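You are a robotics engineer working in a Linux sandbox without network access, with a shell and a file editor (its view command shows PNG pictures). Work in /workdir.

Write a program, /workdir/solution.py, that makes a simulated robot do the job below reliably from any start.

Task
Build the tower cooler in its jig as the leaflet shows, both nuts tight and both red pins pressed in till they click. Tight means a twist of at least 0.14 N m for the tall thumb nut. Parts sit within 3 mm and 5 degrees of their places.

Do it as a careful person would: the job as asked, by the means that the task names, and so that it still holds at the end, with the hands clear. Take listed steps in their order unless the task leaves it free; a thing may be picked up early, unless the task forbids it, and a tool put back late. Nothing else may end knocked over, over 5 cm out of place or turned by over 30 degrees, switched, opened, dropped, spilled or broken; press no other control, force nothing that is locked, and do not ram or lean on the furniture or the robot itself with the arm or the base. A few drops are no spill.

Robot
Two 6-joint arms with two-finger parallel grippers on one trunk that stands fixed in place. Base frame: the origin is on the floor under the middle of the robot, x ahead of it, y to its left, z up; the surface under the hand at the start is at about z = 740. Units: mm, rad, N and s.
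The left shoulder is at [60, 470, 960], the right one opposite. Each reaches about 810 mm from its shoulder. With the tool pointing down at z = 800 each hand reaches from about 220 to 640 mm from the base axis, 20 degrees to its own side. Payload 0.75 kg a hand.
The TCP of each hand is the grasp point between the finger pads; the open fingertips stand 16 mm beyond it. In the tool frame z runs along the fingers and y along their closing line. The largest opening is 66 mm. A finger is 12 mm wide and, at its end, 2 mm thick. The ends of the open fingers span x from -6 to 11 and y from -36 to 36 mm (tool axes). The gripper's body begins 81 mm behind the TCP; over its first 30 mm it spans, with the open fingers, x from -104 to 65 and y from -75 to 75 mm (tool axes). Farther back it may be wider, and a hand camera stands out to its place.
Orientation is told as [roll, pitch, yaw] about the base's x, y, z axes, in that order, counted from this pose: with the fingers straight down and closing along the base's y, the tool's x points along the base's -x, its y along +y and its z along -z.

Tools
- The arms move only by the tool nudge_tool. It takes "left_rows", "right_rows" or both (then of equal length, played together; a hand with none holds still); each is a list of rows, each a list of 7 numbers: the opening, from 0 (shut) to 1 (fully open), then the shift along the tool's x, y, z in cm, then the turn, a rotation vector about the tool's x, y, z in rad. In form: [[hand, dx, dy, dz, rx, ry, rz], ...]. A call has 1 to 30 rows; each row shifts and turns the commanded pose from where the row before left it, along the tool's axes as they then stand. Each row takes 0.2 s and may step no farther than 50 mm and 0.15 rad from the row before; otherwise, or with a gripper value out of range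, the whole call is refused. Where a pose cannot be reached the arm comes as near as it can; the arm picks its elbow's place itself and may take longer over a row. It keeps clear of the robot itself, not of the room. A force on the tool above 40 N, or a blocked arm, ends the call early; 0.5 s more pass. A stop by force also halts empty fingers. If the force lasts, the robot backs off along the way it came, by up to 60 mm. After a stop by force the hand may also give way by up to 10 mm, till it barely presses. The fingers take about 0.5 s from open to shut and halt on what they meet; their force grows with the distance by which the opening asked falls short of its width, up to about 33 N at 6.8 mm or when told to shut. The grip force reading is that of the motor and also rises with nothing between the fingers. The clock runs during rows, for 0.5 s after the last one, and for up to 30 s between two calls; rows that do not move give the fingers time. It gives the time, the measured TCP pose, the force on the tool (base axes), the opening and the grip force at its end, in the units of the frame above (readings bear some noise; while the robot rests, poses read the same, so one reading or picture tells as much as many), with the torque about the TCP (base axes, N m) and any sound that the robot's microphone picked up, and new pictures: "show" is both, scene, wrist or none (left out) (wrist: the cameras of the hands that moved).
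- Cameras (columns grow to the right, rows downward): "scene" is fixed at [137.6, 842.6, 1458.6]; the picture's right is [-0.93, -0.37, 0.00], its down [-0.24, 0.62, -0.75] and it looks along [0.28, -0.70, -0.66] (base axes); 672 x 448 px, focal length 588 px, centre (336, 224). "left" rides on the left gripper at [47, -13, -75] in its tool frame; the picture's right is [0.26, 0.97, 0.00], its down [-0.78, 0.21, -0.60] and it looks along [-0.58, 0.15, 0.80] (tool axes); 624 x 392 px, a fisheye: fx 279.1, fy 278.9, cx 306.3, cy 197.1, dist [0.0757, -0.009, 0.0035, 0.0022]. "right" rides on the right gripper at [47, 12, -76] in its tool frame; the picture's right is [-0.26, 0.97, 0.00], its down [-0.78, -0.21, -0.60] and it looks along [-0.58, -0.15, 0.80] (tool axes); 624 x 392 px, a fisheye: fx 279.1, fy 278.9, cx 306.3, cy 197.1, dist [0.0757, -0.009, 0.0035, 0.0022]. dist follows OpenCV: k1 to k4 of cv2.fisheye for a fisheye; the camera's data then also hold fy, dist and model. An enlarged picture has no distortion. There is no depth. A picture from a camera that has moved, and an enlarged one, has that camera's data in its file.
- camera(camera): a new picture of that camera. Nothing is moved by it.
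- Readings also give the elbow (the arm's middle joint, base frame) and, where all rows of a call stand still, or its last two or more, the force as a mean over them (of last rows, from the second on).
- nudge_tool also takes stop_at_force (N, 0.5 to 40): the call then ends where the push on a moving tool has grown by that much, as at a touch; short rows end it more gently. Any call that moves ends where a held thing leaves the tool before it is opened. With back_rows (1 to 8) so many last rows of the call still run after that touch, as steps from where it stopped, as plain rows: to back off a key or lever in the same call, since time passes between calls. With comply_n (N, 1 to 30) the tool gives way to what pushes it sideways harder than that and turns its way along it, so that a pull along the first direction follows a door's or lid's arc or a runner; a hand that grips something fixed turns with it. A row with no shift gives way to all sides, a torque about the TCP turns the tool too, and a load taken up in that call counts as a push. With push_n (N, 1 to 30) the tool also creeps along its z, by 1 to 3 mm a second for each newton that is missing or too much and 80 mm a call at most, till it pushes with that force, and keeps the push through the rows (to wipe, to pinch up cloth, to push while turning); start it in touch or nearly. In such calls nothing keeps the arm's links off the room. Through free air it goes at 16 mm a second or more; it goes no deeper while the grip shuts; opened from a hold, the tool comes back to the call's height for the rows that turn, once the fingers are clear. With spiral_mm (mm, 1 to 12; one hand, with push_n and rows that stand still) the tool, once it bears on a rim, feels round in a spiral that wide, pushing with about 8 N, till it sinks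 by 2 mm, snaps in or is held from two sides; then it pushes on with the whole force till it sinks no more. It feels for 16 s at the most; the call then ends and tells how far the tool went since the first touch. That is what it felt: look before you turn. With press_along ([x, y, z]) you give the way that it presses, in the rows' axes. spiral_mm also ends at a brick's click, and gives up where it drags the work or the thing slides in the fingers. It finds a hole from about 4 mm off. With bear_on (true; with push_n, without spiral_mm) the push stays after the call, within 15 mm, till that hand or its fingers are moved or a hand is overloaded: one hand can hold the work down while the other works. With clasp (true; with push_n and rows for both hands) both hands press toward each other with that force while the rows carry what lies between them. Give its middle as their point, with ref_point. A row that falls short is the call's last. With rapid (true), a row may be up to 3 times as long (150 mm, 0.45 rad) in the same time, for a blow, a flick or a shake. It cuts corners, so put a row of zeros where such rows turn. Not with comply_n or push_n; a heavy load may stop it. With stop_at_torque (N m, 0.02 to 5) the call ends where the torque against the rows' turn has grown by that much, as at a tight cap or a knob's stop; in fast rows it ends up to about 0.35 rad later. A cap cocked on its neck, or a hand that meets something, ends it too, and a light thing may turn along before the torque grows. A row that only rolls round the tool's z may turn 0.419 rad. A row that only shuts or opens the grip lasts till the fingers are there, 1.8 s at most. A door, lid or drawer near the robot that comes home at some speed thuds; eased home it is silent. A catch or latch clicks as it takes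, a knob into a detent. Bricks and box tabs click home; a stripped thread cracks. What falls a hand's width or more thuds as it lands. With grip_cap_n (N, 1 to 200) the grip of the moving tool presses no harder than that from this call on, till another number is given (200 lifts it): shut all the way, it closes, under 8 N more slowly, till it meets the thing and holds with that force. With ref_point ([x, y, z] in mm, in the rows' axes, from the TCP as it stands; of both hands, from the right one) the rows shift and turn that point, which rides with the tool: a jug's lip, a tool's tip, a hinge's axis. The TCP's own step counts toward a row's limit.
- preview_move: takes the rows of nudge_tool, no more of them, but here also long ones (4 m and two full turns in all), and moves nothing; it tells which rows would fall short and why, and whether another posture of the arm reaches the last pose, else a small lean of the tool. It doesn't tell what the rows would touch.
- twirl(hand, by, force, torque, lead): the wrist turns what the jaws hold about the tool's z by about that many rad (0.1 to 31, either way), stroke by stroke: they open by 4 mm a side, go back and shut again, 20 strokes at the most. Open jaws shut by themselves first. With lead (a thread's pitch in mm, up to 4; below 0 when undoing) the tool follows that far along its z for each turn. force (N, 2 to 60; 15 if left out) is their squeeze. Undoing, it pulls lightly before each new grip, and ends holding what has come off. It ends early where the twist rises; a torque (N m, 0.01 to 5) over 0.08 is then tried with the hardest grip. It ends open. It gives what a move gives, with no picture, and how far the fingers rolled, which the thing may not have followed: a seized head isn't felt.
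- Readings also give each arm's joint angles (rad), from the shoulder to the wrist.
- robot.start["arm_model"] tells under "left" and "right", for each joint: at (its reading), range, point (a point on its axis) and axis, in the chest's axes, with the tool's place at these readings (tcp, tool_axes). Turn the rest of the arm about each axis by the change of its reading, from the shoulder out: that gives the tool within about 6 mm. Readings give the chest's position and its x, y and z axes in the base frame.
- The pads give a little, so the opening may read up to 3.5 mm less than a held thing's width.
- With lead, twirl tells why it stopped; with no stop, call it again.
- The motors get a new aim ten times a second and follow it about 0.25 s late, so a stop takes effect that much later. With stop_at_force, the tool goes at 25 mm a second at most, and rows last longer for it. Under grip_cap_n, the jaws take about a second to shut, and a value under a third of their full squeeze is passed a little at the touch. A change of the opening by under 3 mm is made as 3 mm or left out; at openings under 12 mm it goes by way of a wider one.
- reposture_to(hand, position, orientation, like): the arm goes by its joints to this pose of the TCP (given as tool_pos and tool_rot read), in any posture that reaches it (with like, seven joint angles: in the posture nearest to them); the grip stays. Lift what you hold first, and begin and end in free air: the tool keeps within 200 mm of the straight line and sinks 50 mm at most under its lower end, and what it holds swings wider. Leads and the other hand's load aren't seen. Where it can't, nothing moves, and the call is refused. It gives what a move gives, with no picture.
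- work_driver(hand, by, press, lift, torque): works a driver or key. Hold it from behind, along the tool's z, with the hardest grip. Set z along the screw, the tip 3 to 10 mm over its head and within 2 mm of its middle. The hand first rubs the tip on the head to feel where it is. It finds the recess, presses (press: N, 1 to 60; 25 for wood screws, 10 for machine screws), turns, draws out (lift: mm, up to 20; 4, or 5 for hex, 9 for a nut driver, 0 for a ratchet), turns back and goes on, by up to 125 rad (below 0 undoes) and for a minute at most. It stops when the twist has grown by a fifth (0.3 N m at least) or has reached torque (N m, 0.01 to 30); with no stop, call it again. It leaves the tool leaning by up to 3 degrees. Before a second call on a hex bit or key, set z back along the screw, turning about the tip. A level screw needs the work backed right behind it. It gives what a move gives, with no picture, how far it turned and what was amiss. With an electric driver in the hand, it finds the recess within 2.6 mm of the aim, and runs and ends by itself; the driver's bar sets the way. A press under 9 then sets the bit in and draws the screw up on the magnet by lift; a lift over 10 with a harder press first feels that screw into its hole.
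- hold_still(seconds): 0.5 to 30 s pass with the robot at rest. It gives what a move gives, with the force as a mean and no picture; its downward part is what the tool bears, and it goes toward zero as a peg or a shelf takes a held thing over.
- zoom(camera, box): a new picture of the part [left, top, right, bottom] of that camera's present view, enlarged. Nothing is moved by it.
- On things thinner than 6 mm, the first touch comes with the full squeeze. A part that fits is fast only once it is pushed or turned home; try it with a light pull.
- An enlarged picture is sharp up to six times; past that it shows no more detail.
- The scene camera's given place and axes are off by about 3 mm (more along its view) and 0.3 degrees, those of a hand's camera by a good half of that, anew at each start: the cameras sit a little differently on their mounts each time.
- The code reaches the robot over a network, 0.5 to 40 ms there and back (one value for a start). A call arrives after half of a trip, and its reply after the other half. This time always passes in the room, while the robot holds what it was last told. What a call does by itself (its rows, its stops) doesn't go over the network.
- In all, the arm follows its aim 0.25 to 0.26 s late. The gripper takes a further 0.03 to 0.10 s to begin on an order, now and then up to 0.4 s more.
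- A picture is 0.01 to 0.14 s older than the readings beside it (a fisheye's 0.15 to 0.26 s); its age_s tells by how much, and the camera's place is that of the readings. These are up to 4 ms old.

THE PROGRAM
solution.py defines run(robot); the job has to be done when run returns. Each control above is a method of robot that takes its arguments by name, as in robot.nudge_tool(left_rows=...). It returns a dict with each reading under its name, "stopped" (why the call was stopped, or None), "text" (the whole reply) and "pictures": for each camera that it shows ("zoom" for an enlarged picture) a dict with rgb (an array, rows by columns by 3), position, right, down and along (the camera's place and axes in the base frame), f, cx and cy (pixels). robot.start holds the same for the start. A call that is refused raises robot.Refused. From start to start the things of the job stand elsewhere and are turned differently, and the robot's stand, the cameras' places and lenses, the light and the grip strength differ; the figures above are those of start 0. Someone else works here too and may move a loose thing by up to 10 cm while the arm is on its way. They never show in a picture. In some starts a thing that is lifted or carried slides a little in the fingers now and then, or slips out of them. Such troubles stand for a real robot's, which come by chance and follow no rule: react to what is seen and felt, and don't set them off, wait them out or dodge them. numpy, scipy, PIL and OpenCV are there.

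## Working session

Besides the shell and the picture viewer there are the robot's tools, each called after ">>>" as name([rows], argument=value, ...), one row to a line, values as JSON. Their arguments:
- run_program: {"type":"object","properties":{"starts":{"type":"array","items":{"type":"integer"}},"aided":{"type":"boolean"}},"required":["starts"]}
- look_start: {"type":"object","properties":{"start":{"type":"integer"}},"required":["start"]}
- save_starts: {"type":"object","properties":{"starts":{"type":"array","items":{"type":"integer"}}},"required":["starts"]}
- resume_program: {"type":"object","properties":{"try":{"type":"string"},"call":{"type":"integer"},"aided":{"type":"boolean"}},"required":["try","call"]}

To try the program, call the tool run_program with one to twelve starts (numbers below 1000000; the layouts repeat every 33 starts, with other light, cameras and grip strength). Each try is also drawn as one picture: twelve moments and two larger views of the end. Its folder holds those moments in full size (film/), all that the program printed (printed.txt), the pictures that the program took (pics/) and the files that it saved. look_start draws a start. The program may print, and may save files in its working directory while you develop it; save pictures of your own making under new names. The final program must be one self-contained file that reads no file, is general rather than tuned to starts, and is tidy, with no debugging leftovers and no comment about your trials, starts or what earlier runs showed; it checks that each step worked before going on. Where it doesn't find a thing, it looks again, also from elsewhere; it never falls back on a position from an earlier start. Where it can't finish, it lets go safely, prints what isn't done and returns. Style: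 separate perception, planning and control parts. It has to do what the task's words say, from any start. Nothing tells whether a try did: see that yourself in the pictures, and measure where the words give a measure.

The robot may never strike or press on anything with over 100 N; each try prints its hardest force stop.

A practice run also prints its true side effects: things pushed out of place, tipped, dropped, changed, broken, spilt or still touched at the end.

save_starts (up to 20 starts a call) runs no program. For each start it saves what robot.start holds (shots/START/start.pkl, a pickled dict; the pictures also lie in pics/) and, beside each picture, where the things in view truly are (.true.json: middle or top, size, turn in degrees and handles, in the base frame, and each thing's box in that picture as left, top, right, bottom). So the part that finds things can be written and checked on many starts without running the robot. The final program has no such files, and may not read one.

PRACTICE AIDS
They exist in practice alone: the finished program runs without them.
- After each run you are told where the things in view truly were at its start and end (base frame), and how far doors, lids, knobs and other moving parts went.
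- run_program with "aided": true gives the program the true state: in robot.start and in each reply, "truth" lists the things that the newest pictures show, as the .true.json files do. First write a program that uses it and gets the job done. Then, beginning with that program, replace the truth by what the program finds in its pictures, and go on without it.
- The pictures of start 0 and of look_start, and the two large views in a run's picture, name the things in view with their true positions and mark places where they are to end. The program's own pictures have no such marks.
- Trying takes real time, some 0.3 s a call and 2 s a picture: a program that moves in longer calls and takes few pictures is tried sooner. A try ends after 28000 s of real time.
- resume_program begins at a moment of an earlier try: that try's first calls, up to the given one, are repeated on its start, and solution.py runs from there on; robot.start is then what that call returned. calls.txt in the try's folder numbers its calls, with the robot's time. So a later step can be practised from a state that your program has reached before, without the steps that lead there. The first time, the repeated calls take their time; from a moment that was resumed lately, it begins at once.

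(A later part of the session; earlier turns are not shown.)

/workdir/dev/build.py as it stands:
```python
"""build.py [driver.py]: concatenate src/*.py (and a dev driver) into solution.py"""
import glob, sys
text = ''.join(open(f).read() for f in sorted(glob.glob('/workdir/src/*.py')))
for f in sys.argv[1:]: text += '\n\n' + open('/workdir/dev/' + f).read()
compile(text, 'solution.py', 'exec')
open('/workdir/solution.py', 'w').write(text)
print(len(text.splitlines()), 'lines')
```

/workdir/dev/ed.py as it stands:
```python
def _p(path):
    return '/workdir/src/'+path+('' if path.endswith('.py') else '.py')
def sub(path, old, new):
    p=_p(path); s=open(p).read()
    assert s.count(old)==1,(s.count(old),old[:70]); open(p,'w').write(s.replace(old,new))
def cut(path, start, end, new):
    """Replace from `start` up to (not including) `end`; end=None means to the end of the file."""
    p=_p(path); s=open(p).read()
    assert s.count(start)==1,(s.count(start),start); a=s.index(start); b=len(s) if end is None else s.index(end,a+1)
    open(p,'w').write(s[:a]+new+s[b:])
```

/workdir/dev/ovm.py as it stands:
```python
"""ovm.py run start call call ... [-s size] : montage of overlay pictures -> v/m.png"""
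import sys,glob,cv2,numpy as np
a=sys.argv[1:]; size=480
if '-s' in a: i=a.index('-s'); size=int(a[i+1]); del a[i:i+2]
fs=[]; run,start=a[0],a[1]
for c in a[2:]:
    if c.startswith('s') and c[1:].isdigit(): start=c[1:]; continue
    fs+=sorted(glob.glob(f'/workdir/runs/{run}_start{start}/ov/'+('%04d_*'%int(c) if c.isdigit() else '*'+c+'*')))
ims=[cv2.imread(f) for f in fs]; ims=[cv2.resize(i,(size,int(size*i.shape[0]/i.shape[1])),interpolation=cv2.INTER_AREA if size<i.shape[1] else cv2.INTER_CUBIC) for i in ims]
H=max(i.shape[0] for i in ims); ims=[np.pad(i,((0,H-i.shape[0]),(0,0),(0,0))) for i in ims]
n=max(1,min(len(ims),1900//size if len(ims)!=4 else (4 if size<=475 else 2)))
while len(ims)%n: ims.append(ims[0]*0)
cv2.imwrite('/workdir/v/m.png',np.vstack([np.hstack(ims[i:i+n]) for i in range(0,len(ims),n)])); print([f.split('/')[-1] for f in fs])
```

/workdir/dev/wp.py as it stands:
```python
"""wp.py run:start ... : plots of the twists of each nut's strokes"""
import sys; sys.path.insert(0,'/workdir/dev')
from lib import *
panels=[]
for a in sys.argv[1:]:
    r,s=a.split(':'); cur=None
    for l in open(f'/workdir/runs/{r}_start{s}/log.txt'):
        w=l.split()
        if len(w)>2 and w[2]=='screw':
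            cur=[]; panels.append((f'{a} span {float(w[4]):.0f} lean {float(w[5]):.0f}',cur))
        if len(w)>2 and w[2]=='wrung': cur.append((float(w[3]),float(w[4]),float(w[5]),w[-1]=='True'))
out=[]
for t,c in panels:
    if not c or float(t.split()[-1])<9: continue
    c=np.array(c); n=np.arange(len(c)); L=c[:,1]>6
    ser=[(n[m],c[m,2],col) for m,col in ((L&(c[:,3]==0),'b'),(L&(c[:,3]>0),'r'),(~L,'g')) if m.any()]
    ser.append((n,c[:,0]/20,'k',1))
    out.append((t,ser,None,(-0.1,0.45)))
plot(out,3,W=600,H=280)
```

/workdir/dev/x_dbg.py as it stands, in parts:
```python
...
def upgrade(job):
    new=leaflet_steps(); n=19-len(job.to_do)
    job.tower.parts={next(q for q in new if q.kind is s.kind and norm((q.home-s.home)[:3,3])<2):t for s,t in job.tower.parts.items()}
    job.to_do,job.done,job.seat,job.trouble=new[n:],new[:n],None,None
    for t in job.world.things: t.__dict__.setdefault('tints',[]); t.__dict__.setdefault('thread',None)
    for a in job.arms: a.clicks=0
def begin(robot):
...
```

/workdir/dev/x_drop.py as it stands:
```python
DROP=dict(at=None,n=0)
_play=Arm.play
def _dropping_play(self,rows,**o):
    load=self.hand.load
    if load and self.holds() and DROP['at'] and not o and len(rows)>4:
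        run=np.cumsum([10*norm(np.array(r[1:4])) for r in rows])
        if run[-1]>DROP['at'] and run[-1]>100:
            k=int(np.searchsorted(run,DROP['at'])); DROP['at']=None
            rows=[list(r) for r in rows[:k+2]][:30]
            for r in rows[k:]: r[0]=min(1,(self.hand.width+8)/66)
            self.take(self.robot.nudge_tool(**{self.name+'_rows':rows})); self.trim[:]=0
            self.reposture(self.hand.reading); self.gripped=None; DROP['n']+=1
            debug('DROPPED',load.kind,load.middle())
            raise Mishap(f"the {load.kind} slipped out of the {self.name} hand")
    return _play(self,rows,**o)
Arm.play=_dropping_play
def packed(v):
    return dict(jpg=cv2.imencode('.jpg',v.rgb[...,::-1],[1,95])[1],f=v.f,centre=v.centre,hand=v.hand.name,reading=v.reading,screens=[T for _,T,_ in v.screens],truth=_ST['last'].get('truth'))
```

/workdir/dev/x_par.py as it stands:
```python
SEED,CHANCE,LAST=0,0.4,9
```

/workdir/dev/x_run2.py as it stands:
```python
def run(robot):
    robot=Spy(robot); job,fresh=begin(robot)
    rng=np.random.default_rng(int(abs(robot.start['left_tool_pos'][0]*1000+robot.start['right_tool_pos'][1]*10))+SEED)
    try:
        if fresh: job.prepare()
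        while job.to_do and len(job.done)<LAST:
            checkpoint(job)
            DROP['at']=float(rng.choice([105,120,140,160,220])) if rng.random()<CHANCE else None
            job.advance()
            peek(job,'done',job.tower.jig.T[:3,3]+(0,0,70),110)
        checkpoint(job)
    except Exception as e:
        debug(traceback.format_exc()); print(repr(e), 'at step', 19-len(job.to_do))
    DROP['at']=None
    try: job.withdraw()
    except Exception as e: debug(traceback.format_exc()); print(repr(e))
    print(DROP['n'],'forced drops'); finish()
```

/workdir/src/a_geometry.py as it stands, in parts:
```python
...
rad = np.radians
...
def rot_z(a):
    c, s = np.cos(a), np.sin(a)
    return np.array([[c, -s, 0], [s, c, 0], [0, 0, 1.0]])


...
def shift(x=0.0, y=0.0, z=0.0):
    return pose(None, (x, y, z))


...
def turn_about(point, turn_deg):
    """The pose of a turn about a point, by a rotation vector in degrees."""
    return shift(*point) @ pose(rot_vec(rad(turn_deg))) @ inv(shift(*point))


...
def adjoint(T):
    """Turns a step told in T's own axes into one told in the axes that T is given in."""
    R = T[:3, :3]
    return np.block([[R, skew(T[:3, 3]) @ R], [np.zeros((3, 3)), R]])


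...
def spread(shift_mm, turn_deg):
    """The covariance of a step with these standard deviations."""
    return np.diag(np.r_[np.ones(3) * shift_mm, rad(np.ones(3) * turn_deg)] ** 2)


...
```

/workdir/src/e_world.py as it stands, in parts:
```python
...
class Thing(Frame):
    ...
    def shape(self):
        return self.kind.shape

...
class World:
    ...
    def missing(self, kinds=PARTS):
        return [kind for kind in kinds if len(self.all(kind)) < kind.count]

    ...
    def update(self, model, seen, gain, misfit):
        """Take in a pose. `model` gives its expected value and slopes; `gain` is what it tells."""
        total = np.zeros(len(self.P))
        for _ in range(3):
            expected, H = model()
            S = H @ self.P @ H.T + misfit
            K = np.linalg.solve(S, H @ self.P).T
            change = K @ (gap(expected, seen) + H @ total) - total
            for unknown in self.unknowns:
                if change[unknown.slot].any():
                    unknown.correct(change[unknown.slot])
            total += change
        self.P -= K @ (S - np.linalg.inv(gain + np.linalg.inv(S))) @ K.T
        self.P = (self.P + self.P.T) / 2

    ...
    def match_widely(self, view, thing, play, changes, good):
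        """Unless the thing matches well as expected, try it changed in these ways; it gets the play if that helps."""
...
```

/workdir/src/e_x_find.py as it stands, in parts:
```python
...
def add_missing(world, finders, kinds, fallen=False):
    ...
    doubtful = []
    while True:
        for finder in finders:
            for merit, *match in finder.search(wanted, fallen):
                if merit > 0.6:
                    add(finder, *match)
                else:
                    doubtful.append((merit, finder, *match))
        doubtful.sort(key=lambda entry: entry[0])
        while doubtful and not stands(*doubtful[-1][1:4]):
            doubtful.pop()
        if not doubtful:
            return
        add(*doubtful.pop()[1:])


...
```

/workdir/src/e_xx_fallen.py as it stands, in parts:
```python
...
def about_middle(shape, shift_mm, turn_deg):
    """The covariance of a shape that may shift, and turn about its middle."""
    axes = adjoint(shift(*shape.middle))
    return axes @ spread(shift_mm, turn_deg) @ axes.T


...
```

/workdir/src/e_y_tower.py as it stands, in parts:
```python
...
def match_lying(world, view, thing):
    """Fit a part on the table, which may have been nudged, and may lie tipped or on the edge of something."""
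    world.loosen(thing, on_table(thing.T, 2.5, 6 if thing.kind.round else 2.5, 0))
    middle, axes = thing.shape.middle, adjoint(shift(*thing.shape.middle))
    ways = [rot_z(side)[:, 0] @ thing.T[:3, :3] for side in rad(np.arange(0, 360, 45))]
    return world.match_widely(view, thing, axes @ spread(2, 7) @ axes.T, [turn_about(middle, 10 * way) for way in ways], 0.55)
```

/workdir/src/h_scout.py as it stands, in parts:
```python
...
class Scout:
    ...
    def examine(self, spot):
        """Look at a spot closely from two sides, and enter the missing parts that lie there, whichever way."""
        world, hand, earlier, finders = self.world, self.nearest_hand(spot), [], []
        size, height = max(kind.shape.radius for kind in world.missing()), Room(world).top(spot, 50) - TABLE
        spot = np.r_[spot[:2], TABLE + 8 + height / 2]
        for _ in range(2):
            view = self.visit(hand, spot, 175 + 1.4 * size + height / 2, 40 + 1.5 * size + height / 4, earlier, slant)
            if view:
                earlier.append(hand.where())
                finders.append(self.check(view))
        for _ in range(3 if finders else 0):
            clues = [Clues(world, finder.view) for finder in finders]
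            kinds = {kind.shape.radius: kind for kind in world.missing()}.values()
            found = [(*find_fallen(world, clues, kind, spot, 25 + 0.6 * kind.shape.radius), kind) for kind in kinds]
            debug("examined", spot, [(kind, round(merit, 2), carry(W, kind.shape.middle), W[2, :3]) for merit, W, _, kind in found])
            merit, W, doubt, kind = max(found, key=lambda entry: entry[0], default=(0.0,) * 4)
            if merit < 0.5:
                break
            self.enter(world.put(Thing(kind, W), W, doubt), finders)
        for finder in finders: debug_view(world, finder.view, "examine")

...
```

```bash
cd /workdir; tail -30 runs/028_start16/log.txt
```

```text
[188 0] CHECKPOINT 5 call 188 cpu 2 wall 167
[188 0] Traceback (most recent call last):
  File "solution.py", line 3058, in run
    job.advance()
    ~~~~~~~~~~~^^
  File "solution.py", line 2924, in advance
    self.persist(self.take_step, self.to_do[0])
    ~~~~~~~~~~~~^^^^^^^^^^^^^^^^^^^^^^^^^^^^^^^
  File "solution.py", line 2819, in persist
    return action(*args)
  File "solution.py", line 2908, in take_step
    self.fit_part(seat)
    ~~~~~~~~~~~~~^^^^^^
  File "solution.py", line 2890, in fit_part
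    handler.seat_part(*self.fetch(seat), seat)
                       ~~~~~~~~~~^^^^^^
  File "solution.py", line 2872, in fetch
    if not self.scout.seek(seat.kind, sum(other.kind is seat.kind for other in self.tower.parts) + 1):
           ~~~~~~~~~~~~~~~^^^^^^^^^^^^^^^^^^^^^^^^^^^^^^^^^^^^^^^^^^^^^^^^^^^^^^^^^^^^^^^^^^^^^^^^^^^
  File "solution.py", line 2397, in seek
    looks = [(near, 300, 185)] * 2 if near is not None else [(point, 300, 150) for point in fresh((p for p, _ in self.riddles), 90)][:6]
                                                                                            ~~~~~^^^^^^^^^^^^^^^^^^^^^^^^^^^^^^^^^^
  File "solution.py", line 2391, in fresh
    for spot in spots:
                ^^^^^
  File "solution.py", line 2397, in <genexpr>
    looks = [(near, 300, 185)] * 2 if near is not None else [(point, 300, 150) for point in fresh((p for p, _ in self.riddles), 90)][:6]
                                                                                                         ^^^^
ValueError: too many values to unpack (expected 2)
```

```bash
cd /workdir/dev; sed -i 's/    for a in job.arms: a.clicks=0$/    for a in job.arms: a.clicks=0\n    job.scout.riddles=[]/' x_dbg.py; python3 build.py x_dbg.py x_drop.py x_par.py x_run2.py
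```

```text
3067 lines
```

>>> resume_program(try="026_start16", call=188)

```text
start 16: the program ran to its end; ended at 1471 s after 777 calls; force stops 0; side effects: none; picture: runs/029_start16/film.png
truly, at the start (base frame, mm): grooved base middle [377.0, -148.0, 755.0], turned -25.0 degrees; u-shaped heat pipe middle [543.0, -200.0, 799.0], turned -90.0 degrees; u-shaped heat pipe middle [581.0, -200.0, 799.0], turned -90.0 degrees; u-shaped heat pipe middle [617.0, -200.0, 799.0], turned -90.0 degrees; clamp bridge middle [406.0, 19.0, 758.0], turned -3.0 degrees; copper fin pack middle [596.0, 316.0, 744.0], turned 86.0 degrees; copper fin pack middle [341.0, 206.0, 744.0], turned -164.0 degrees; aluminium fin pack middle [342.0, 52.0, 744.0], turned 96.0 degrees; aluminium fin pack middle [620.0, 120.0, 744.0], turned 105.0 degrees; aluminium fin pack middle [699.0, 381.0, 744.0], turned 161.0 degrees; aluminium fin pack middle [528.0, 192.0, 744.0], turned -94.0 degrees; aluminium fin pack middle [443.0, 191.0, 744.0], turned 74.0 degrees; top cover middle [407.0, 360.0, 748.0], turned -179.0 degrees; clip-on fan middle [459.0, -280.0, 781.0], turned 115.0 degrees; clip-on fan middle [475.0, -376.0, 781.0], turned -47.0 degrees; tall thumb nut middle [361.0, -511.0, 751.0], turned -17.0 degrees
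truly, at the end (base frame, mm): grooved base middle [510.0, 0.0, 763.0], turned -90.0 degrees; u-shaped heat pipe middle [526.0, 0.0, 811.0], turned -90.0 degrees; u-shaped heat pipe middle [494.0, 0.0, 811.0], turned -90.0 degrees; u-shaped heat pipe middle [510.0, 0.0, 811.0], turned -90.0 degrees; clamp bridge middle [510.0, 0.0, 770.0], turned -90.0 degrees; copper fin pack middle [510.0, 1.0, 801.0], turned 90.0 degrees; copper fin pack middle [510.0, 0.0, 792.0], turned -90.0 degrees; aluminium fin pack middle [342.0, 52.0, 744.0], turned 96.0 degrees; aluminium fin pack middle [620.0, 120.0, 744.0], turned 105.0 degrees; aluminium fin pack middle [699.0, 381.0, 744.0], turned 161.0 degrees; aluminium fin pack middle [528.0, 192.0, 744.0], turned -94.0 degrees; aluminium fin pack middle [443.0, 191.0, 744.0], turned 74.0 degrees; top cover middle [407.0, 360.0, 748.0], turned -179.0 degrees; clip-on fan middle [459.0, -280.0, 781.0], turned 115.0 degrees; clip-on fan middle [475.0, -376.0, 781.0], turned -47.0 degrees; tall thumb nut middle [454.0, 1.0, 784.0], turned -125.0 degrees
the thumb nut is not where it was; trying again
the thumb nut would not go into its seat; trying again
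the thumb nut slipped out of the right hand; trying again
the right arm was stopped: out of reach; trying again
the thumb nut is not where it was; trying again
the copper pack slipped out of the left hand; trying again
the copper pack slipped out of the left hand; trying again
3 forced drops
```

```bash
cd /workdir; grep "twists\|TROUBLE\|heard\|screw\|DRAG\|nut height\|RESCUE\|examined\|DROPPED\|MOVE\|knocked\|gone\|CHECKP\|blob" runs/029_start16/log.txt | cut -c1-230; cd dev; python3 wp.py 029:16
```

```text
[188 0] CHECKPOINT 5 call 188 cpu 2 wall 0
[188 0] MOVE thumb nut [ 363.   -510.97  751.  ] right direct 7.5 lean 33.0 60.0
[192 227] blob [279. 306.] 483 thumb nut 0.54 0.54 [ 382. -513.]
[192 227] TROUBLE Misplaced('the thumb nut is not where it was')
[196 234] blob [312. 334.] 473 thumb nut 0.55 0.72 [ 382. -519.]
[200 244] MOVE thumb nut [ 365.95 -515.12  751.  ] right direct 8.0 lean 29.0 65.0
[202 248] blob [268. 338.] 498 thumb nut 0.43 0.43 [ 383. -515.]
[249 304] TROUBLE Mishap('the thumb nut would not go into its seat')
[262 320] MOVE thumb nut [400.85  18.03 751.  ] right direct 6.2 lean 47.0 45.0
[264 325] blob [307. 286.] 380 thumb nut 0.41 0.55 [408.  34.]
[289 358] screw left 165.0 9.175357863884788
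[371 509] twists 0.8 0.02 [0.25 0.32]
[374 514] nut height -0.017121740818367925
[375 514] CHECKPOINT 6 call 375 cpu 13 wall 335
[375 514] MOVE thumb nut [ 670.27 -339.5   751.01] right relay 21.2 lean 16.0 95.0
[378 552] blob [360. 322.] 421 thumb nut 0.51 0.55 [ 665. -323.]
[388 562] DROPPED thumb nut [ 598.77 -245.76  828.75]
[388 562] TROUBLE Mishap('the thumb nut slipped out of the right hand')
[392 568] blob [351. 295.] 452 thumb nut 0.6 0.6 [ 614. -250.]
[392 568] MOVE thumb nut [ 629.09 -251.84  750.  ] right relay 23.6 lean 30.0 80.0
[394 602] blob [312. 299.] 535 thumb nut 0.3 0.38 [ 612. -250.]
[397 605] TROUBLE Mishap('the right arm was stopped: out of reach')
[399 608] DRAG thumb nut [ 628.39 -248.76  749.48] right [-17.32 -10.     0.  ] 27.999999999999996
[401 613] blob [323. 332.] 445 thumb nut 0.55 0.55 [ 610. -245.]
[412 626] blob [314. 315.] 519 thumb nut 0.67 0.67 [ 612. -251.]
[412 626] MOVE thumb nut [ 626.97 -253.65  750.99] right relay 23.2 lean 30.0 90.0
[414 662] blob [292. 297.] 503 thumb nut 0.49 0.58 [ 610. -252.]
[429 681] MOVE thumb nut [ 329.84 -139.42  751.  ] right relay 20.2 lean 40.0 50.0
[431 698] blob [307. 303.] 341 thumb nut 0.36 0.54 [ 337. -155.]
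[446 714] MOVE thumb nut [331.06 -94.35 756.3 ] left direct 17.4 lean 31.0 31.0
[450 731] blob [332. 318.] 436 thumb nut 0.43 0.43 [329. -94.]
[482 772] TROUBLE Misplaced('the thumb nut is not where it was')
[488 786] blob [111. 271.] 382 thumb nut 0.63 0.63 [551. 124.]
[488 786] MOVE thumb nut [550.93 124.58 756.3 ] left relay 25.1 lean 45.0 135.0
[490 811] blob [327. 271.] 268 thumb nut 0.5 0.68 [551. 128.]
[506 828] MOVE thumb nut [319.72 133.91 751.  ] left relay 20.7 lean 45.0 45.0
[508 845] blob [322. 304.] 339 thumb nut 0.34 0.5 [312. 119.]
[523 862] MOVE thumb nut [384.16 -81.76 756.3 ] left direct 17.4 lean 31.0 31.0
[525 870] blob [315. 294.] 429 thumb nut 0.46 0.46 [385. -81.]
[547 890] screw left 20.0 26.164556459303515
[851 1314] twists -0.43 0.11 [0.17 0.09 0.2  0.04 0.17 0.26]
[854 1320] nut height -0.6288780779917715
[855 1320] CHECKPOINT 7 call 855 cpu 174 wall 1263
[855 1320] MOVE copper pack [338.69 207.3  744.22] left direct 2.5 lean 35.0 35.0
[866 1332] DROPPED copper pack [351.98 196.19 888.28]
[866 1332] TROUBLE Mishap('the copper pack slipped out of the left hand')
[874 1344] examined [327.53 212.22 748.  ] [(copper pack, np.float64(1.51), array([335.22, 209.24, 744.2 ]), array([-0., -0.,  1.]))]
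[874 1344] examined [327.53 212.22 748.  ] []
[874 1344] MOVE copper pack [335.94 209.06 744.25] left direct 2.5 lean 35.0 35.0
[908 1385] CHECKPOINT 8 call 908 cpu 190 wall 1330
[908 1385] MOVE copper pack [593.88 319.06 744.21] left direct 2.8 lean 35.0 35.0
[918 1400] EXTRA nudge_tool {'heard': 'thud'}
[919 1400] DROPPED copper pack [563.43 154.79 865.66]
[919 1400] TROUBLE Mishap('the copper pack slipped out of the left hand')
[928 1417] examined [580.41 230.04 752.23] [(copper pack, np.float64(1.53), array([581.28, 227.14, 744.2 ]), array([-0.,  0.,  1.]))]
[928 1417] examined [580.41 230.04 752.23] []
[930 1433] MOVE copper pack [581.75 226.94 744.16] left direct 10.0 lean 28.0 28.0
[964 1465] CHECKPOINT 9 call 964 cpu 209 wall 1419
```

View /workdir/v/m.png

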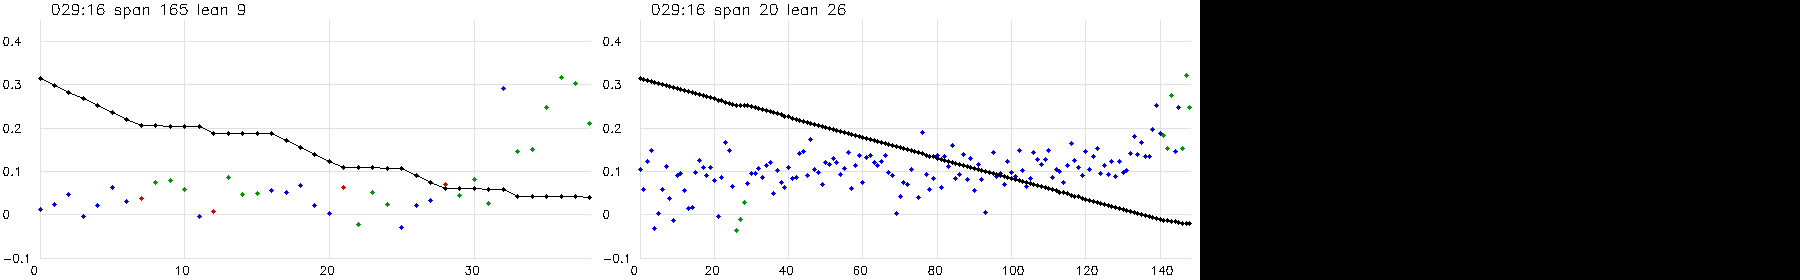

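```bash
cd /workdir; awk -F'[][ ]' '($2>=200 && $2<=249)' runs/029_start16/log.txt | grep -v eased | cut -c1-150 | head -60; echo ......; awk -F'[][ ]' '($2>=450 && $2<=482)' runs/029_start16/log.txt | grep -v eased | cut -c1-150
```

```text
[200 244] jig fit 0.65 500 [508.34   3.4  740.06]
[200 244] seated fit 0.65 443 [-0.4  0.8 -0.5  0.8 -0.1  0.3]
[200 244] MOVE thumb nut [ 365.95 -515.12  751.  ] right direct 8.0 lean 29.0 65.0
[202 248] blob [268. 338.] 498 thumb nut 0.43 0.43 [ 383. -515.]
[202 248] second opinion 0.39 (0.43, np.float64(2.0), 1)
[202 248] pick fit thumb nut 0.39 379 [ 0.  -2.4 -0.   2.2 -0.  -0. ]
[208 253] gripped 20.5 30.6 [ 1.3 -0.   0.7  0.1  0.2  0.2]
[212 262] load fit 0.8 158 [ 0.4  0.2 -0.5 -0.3  0.8  1.1]
[212 262] jig fit 0.63 399 [508.23   3.45 740.06]
[212 262]   guide 0.57 156 [-0.46  0.81 -0.05]
[216 264] load fit 0.8 170 [ 0.   0.1 -0.1  0.2  0.  -0.2]
[216 264] jig fit 0.6 396 [508.2    3.46 740.06]
[216 264]   guide 0.54 155 [-0.95  0.95  0.07]
[218 266]   at [ 0.14 -0.1   9.06] [-0.08 -0.07  0.23] [-1.5 -4.7  1.4] 20.5
[219 267]   at [-0.2   1.57  6.05] [-0.06 -0.01  0.05] [-2.2 -4.5  1. ] 20.5
[220 267]   at [0.06 2.03 5.87] [ 0.03 -0.16  0.16] [-2.7 -6.2  5.2] 20.5
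[221 271] rubbed 2
[221 271]   at [-0.42  2.25  5.74] [ 0.29  0.09 -0.03] [-0.4 -1.8  4.5] 20.5
[222 271]   at [0.44 3.31 5.71] [ 0.28 -0.38  0.46] [-2.3 -3.9  5.3] 20.5
[223 275] rubbed 3
[223 275]   at [-0.56  2.27  6.  ] [ 0.57  0.4  -0.05] [-0.4 -2.   5.5] 20.5
[228 278] load fit 0.79 167 [ 0.  -0.  -0.1 -0.   0.   0.1]
[228 278] jig fit 0.61 398 [508.2    3.47 740.06]
[228 278]   guide 0.64 162 [-1.    0.92  0.13]
[230 280]   at [-0.52 -0.11  8.61] [-0.33  0.12  0.29] [-1.9 -4.9  0.3] 20.5
[231 281]   at [-0.83  0.46  6.49] [-0.18  0.16  0.2 ] [-2.5 -4.4  2.7] 20.5
[232 281]   at [0.26 2.26 6.36] [ 0.4  -0.2   0.33] [-3.1 -5.9  5.8] 20.5
[233 284] rubbed 2.5
[233 284]   at [0.18 2.25 6.33] [0.58 0.02 0.16] [1.9 0.6 5.7] 20.5
[234 285]   at [1.48 3.11 6.24] [ 0.75 -0.64  0.28] [-4.9 -6.4  7.6] 20.5
[235 288] rubbed 3.5
[235 288]   at [-0.74  0.9   6.3 ] [ 0.57  0.77 -0.68] [-1.2 -3.8  5.5] 20.5
[240 292] load fit 0.8 168 [ 0.1  0.  -0.2  0.2  0.  -0.2]
[240 292] jig fit 0.58 397 [508.16   3.5  740.06]
[240 292]   guide 0.55 169 [-1.31  0.85  0.21]
[242 294]   at [ 0.37  0.71 11.  ] [-0.19 -0.05  0.01] [-2.3 -4.7  0.9] 20.5
[243 294]   at [0.7  1.84 7.99] [ 0.4  -0.05  0.  ] [-0.4  0.1  0.1] 20.5
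[244 295]   at [0.58 1.87 5.76] [ 0.4  -0.04  0.12] [-1.2 -3.8  3.4] 20.5
[245 296]   at [0.93 2.12 5.72] [ 0.29 -0.42  0.28] [-4.4 -5.8  7.5] 20.5
[246 299] rubbed 3
[246 299]   at [0.05 0.83 5.61] [ 0.26  0.22 -0.04] [ 0.4 -0.7  3.5] 20.5
[247 300]   at [1.05 1.95 5.49] [ 0.44 -0.26  0.3 ] [-1.9 -3.   5.5] 20.5
[248 303] rubbed 4
[248 303]   at [-1.26  1.19  5.73] [ 0.31  0.87 -0.37] [-0.9 -3.1  4.8] 20.5
[249 304] TROUBLE Mishap('the thumb nut would not go into its seat')
......
[450 731] widely 0.43 0.51
[450 731] blob [332. 318.] 436 thumb nut 0.43 0.43 [329. -94.]
[450 731] second opinion 0.51 (0.43, np.float64(9.0), 6)
[450 731] pick fit thumb nut 0.51 299 [-3.4  3.1 -2.6  3.2  8.3  3.4]
[456 736] gripped 20.9 31.1 [-0.3  0.1  0.8 -0.3 -0.1 -0.1]
[459 741] load fit 0.55 175 [ 0.8  0.1  0.6  0.8  2.2 -0.5]
[459 741] jig fit 0.51 137 [508.32   3.32 740.1 ]
[459 741]   guide 0.55 102 [ 0.02  0.71 -0.  ]
[463 744] load fit 0.61 168 [-0.2  0.1  0.   0.2  1.3 -0.3]
[463 744] jig fit 0.49 121 [508.31   3.31 740.09]
[463 744]   guide 0.52 91 [ 0.29  0.77 -0.02]
[465 746]   at [-0.79 -0.88  9.51] [ 0.13  0.22 -0.14] [ 0.6 -2.   1.6] 20.9
[466 746]   at [-1.39  0.26  5.2 ] [-0.   -0.12 -0.21] [-3.   3.1  0.2] 20.9
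[467 747]   at [-1.22  0.97  3.9 ] [-0.06 -0.26 -0.15] [-2.8  2.4  0.5] 20.9
[468 748]   at [-1.51  1.45  0.68] [ 0.19 -0.41  0.12] [-6.4  6.9  1.9] 20.9
[469 749]   at [-0.33  0.72  0.29] [ 0.15 -0.3   0.24] [-6.   4.6  3.9] 20.9
[470 749] load fit 0.57 161 [-0.2 -0.   0.  -0.2  0.2  0.1]
[470 749] jig fit 0.53 118 [508.24   3.36 740.09]
[470 749]   guide 0.51 91 [ 0.11  0.8  -0.03]
[470 749]   at [0.03 0.6  0.75] [ 0.03 -0.67  0.48] [-6.   4.6  3.9] 20.9
[473 751] jig fit 0.55 216 [508.18   3.39 740.09]
[473 751] seated fit 0.28 185 [ 0.  -0.   6.3  0.   0.   0. ]
[475 755] jig fit 0.62 425 [508.16   3.4  740.09]
[475 755] seated fit 0.17 180 [ 0.  -0.   6.3  0.   0.   0. ]
[477 761] jig fit 0.63 462 [508.13   3.38 740.09]
[477 761] seated fit 0.13 176 [ 0.  -0.   6.3  0.   0.   0. ]
[480 769] jig fit 0.64 465 [508.16   3.4  740.09]
[480 769] seated fit 0.14 168 [ 0.  -0.   6.3  0.   0.   0. ]
[482 772] jig fit 0.64 500 [508.12   3.38 740.09]
[482 772] seated fit 0.17 186 [ 0.  -0.   6.3  0.   0.   0. ]
[482 772] TROUBLE Misplaced('the thumb nut is not where it was')
```

```bash
cd /workdir; cat runs/02[456]_start*/log.txt | grep TROUBLE | sed 's/.*TROUBLE //; s/left\|right/X/' | cut -c1-70 | sort | uniq -c | sort -rn; cat runs/02[456]_start*/log.txt | grep -c "screw"; cd dev; python3 ovm.py 029 16 459 463 470 473 -s 400
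```

```text
     11 Misplaced('the thumb nut is not where it was')
     11 Mishap('the pin has not clicked')
      7 Mishap('the heat pipe cannot be seated as it is held')
      7 Mishap('the fingers have missed the nut')
      6 Mishap('the hand met something on its way to the aluminium pack')
      5 Mishap('the red pin cannot be put down as it is held')
      5 Mishap('the base cannot be seated as it is held')
      4 Mishap('the cover slipped out of the X hand')
      3 Misplaced('the copper pack is not where it was')
      3 Misplaced('the aluminium pack is not where it was')
      3 Mishap('the red pin does not sit in its place')
      3 Mishap('the nut has not become tight')
      3 Mishap('the heat pipe does not sit in its place')
      3 Mishap('the aluminium pack slipped out of the X hand')
      3 Mishap('the X arm was stopped: out of reach')
      2 Misplaced('the fan is not where it was')
      2 Misplaced('the bridge is not where it was')
      2 Mishap('the red pin lies otherwise than it seemed')
      2 Mishap('the fan does not sit in its place')
      2 Mishap('the bridge slipped out of the X hand')
      1 Mishap('the thumb nut would not go into its seat')
      1 Mishap('the thumb nut slipped out of the X hand')
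      1 Mishap('the red pin would not go into its seat')
      1 Mishap('the hand met something on its way to the thumb nut')
      1 Mishap('the copper pack slipped out of the X hand')
      1 Mishap('the base slipped out of the X hand')
47
['0459_over6.jpg', '0463_over7.jpg', '0470_over8.jpg', '0473_seated9.jpg']
```

View /workdir/v/m.png

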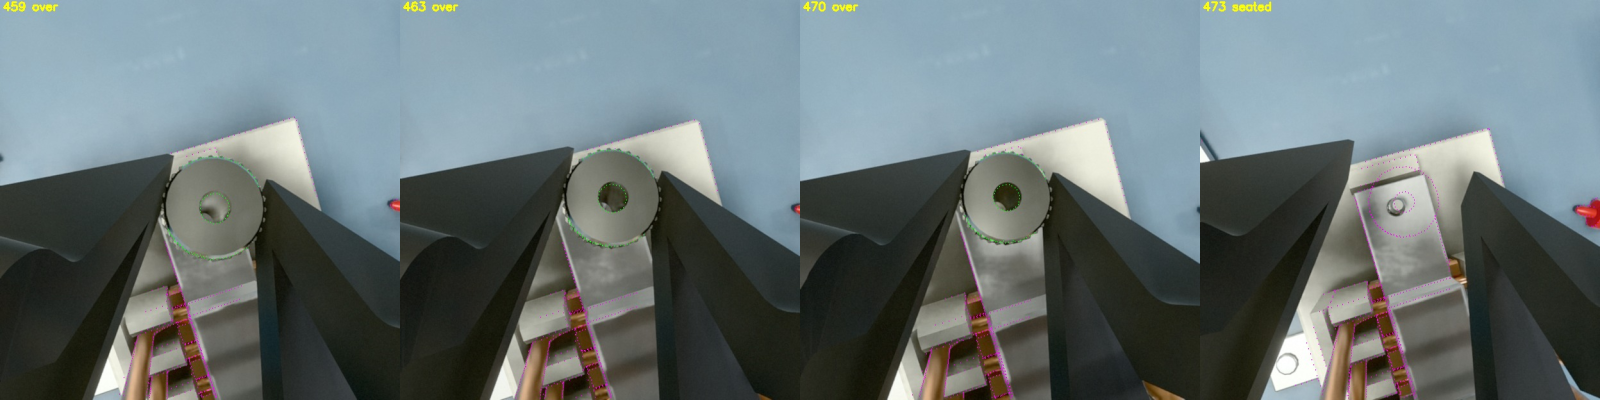

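```bash
cd /workdir/dev; cat > /tmp/e.py <<'E'
from ed import *
sub('e_y_tower','''    middle, axes = thing.shape.middle, adjoint(shift(*thing.shape.middle))
    ways = [rot_z(side)[:, 0] @ thing.T[:3, :3] for side in rad(np.arange(0, 360, 45))]
    return world.match_widely(view, thing, axes @ spread(2, 7) @ axes.T, [turn_about(middle, 10 * way) for way in ways], 0.55)''',
'''    tilts = [turn_about(thing.shape.middle, 10 * rot_z(side)[:, 0] @ thing.T[:3, :3]) for side in rad(np.arange(0, 360, 45))]
    on_end = thing.kind.round and abs(thing.T[2, 2]) > 0.99
    return world.match_widely(view, thing, about_middle(thing.shape, 2, 7), tilts, 0.0 if on_end else 0.55)''')
sub('h_scout','''        for _ in range(3 if finders else 0):
            clues =''','''        for _ in range(3):
            if not finders or not world.missing():
                break
            clues =''')
sub('h_scout','''key=lambda entry: entry[0], default=(0.0,) * 4)''','''key=lambda entry: entry[0])''')
E
PYTHONPATH=. python3 /tmp/e.py; echo "SEED,CHANCE,LAST=0,0.17,19" > x_par.py; python3 build.py x_dbg.py x_drop.py x_par.py x_run2.py; python3 names.py
```

```text
3069 lines
undefined self in top
once: ['__getattr__', '__repr__', 'build', 'packed', 'persistent_id', 'persistent_load', 'reducer_override']
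attr? ['append', 'min']
```

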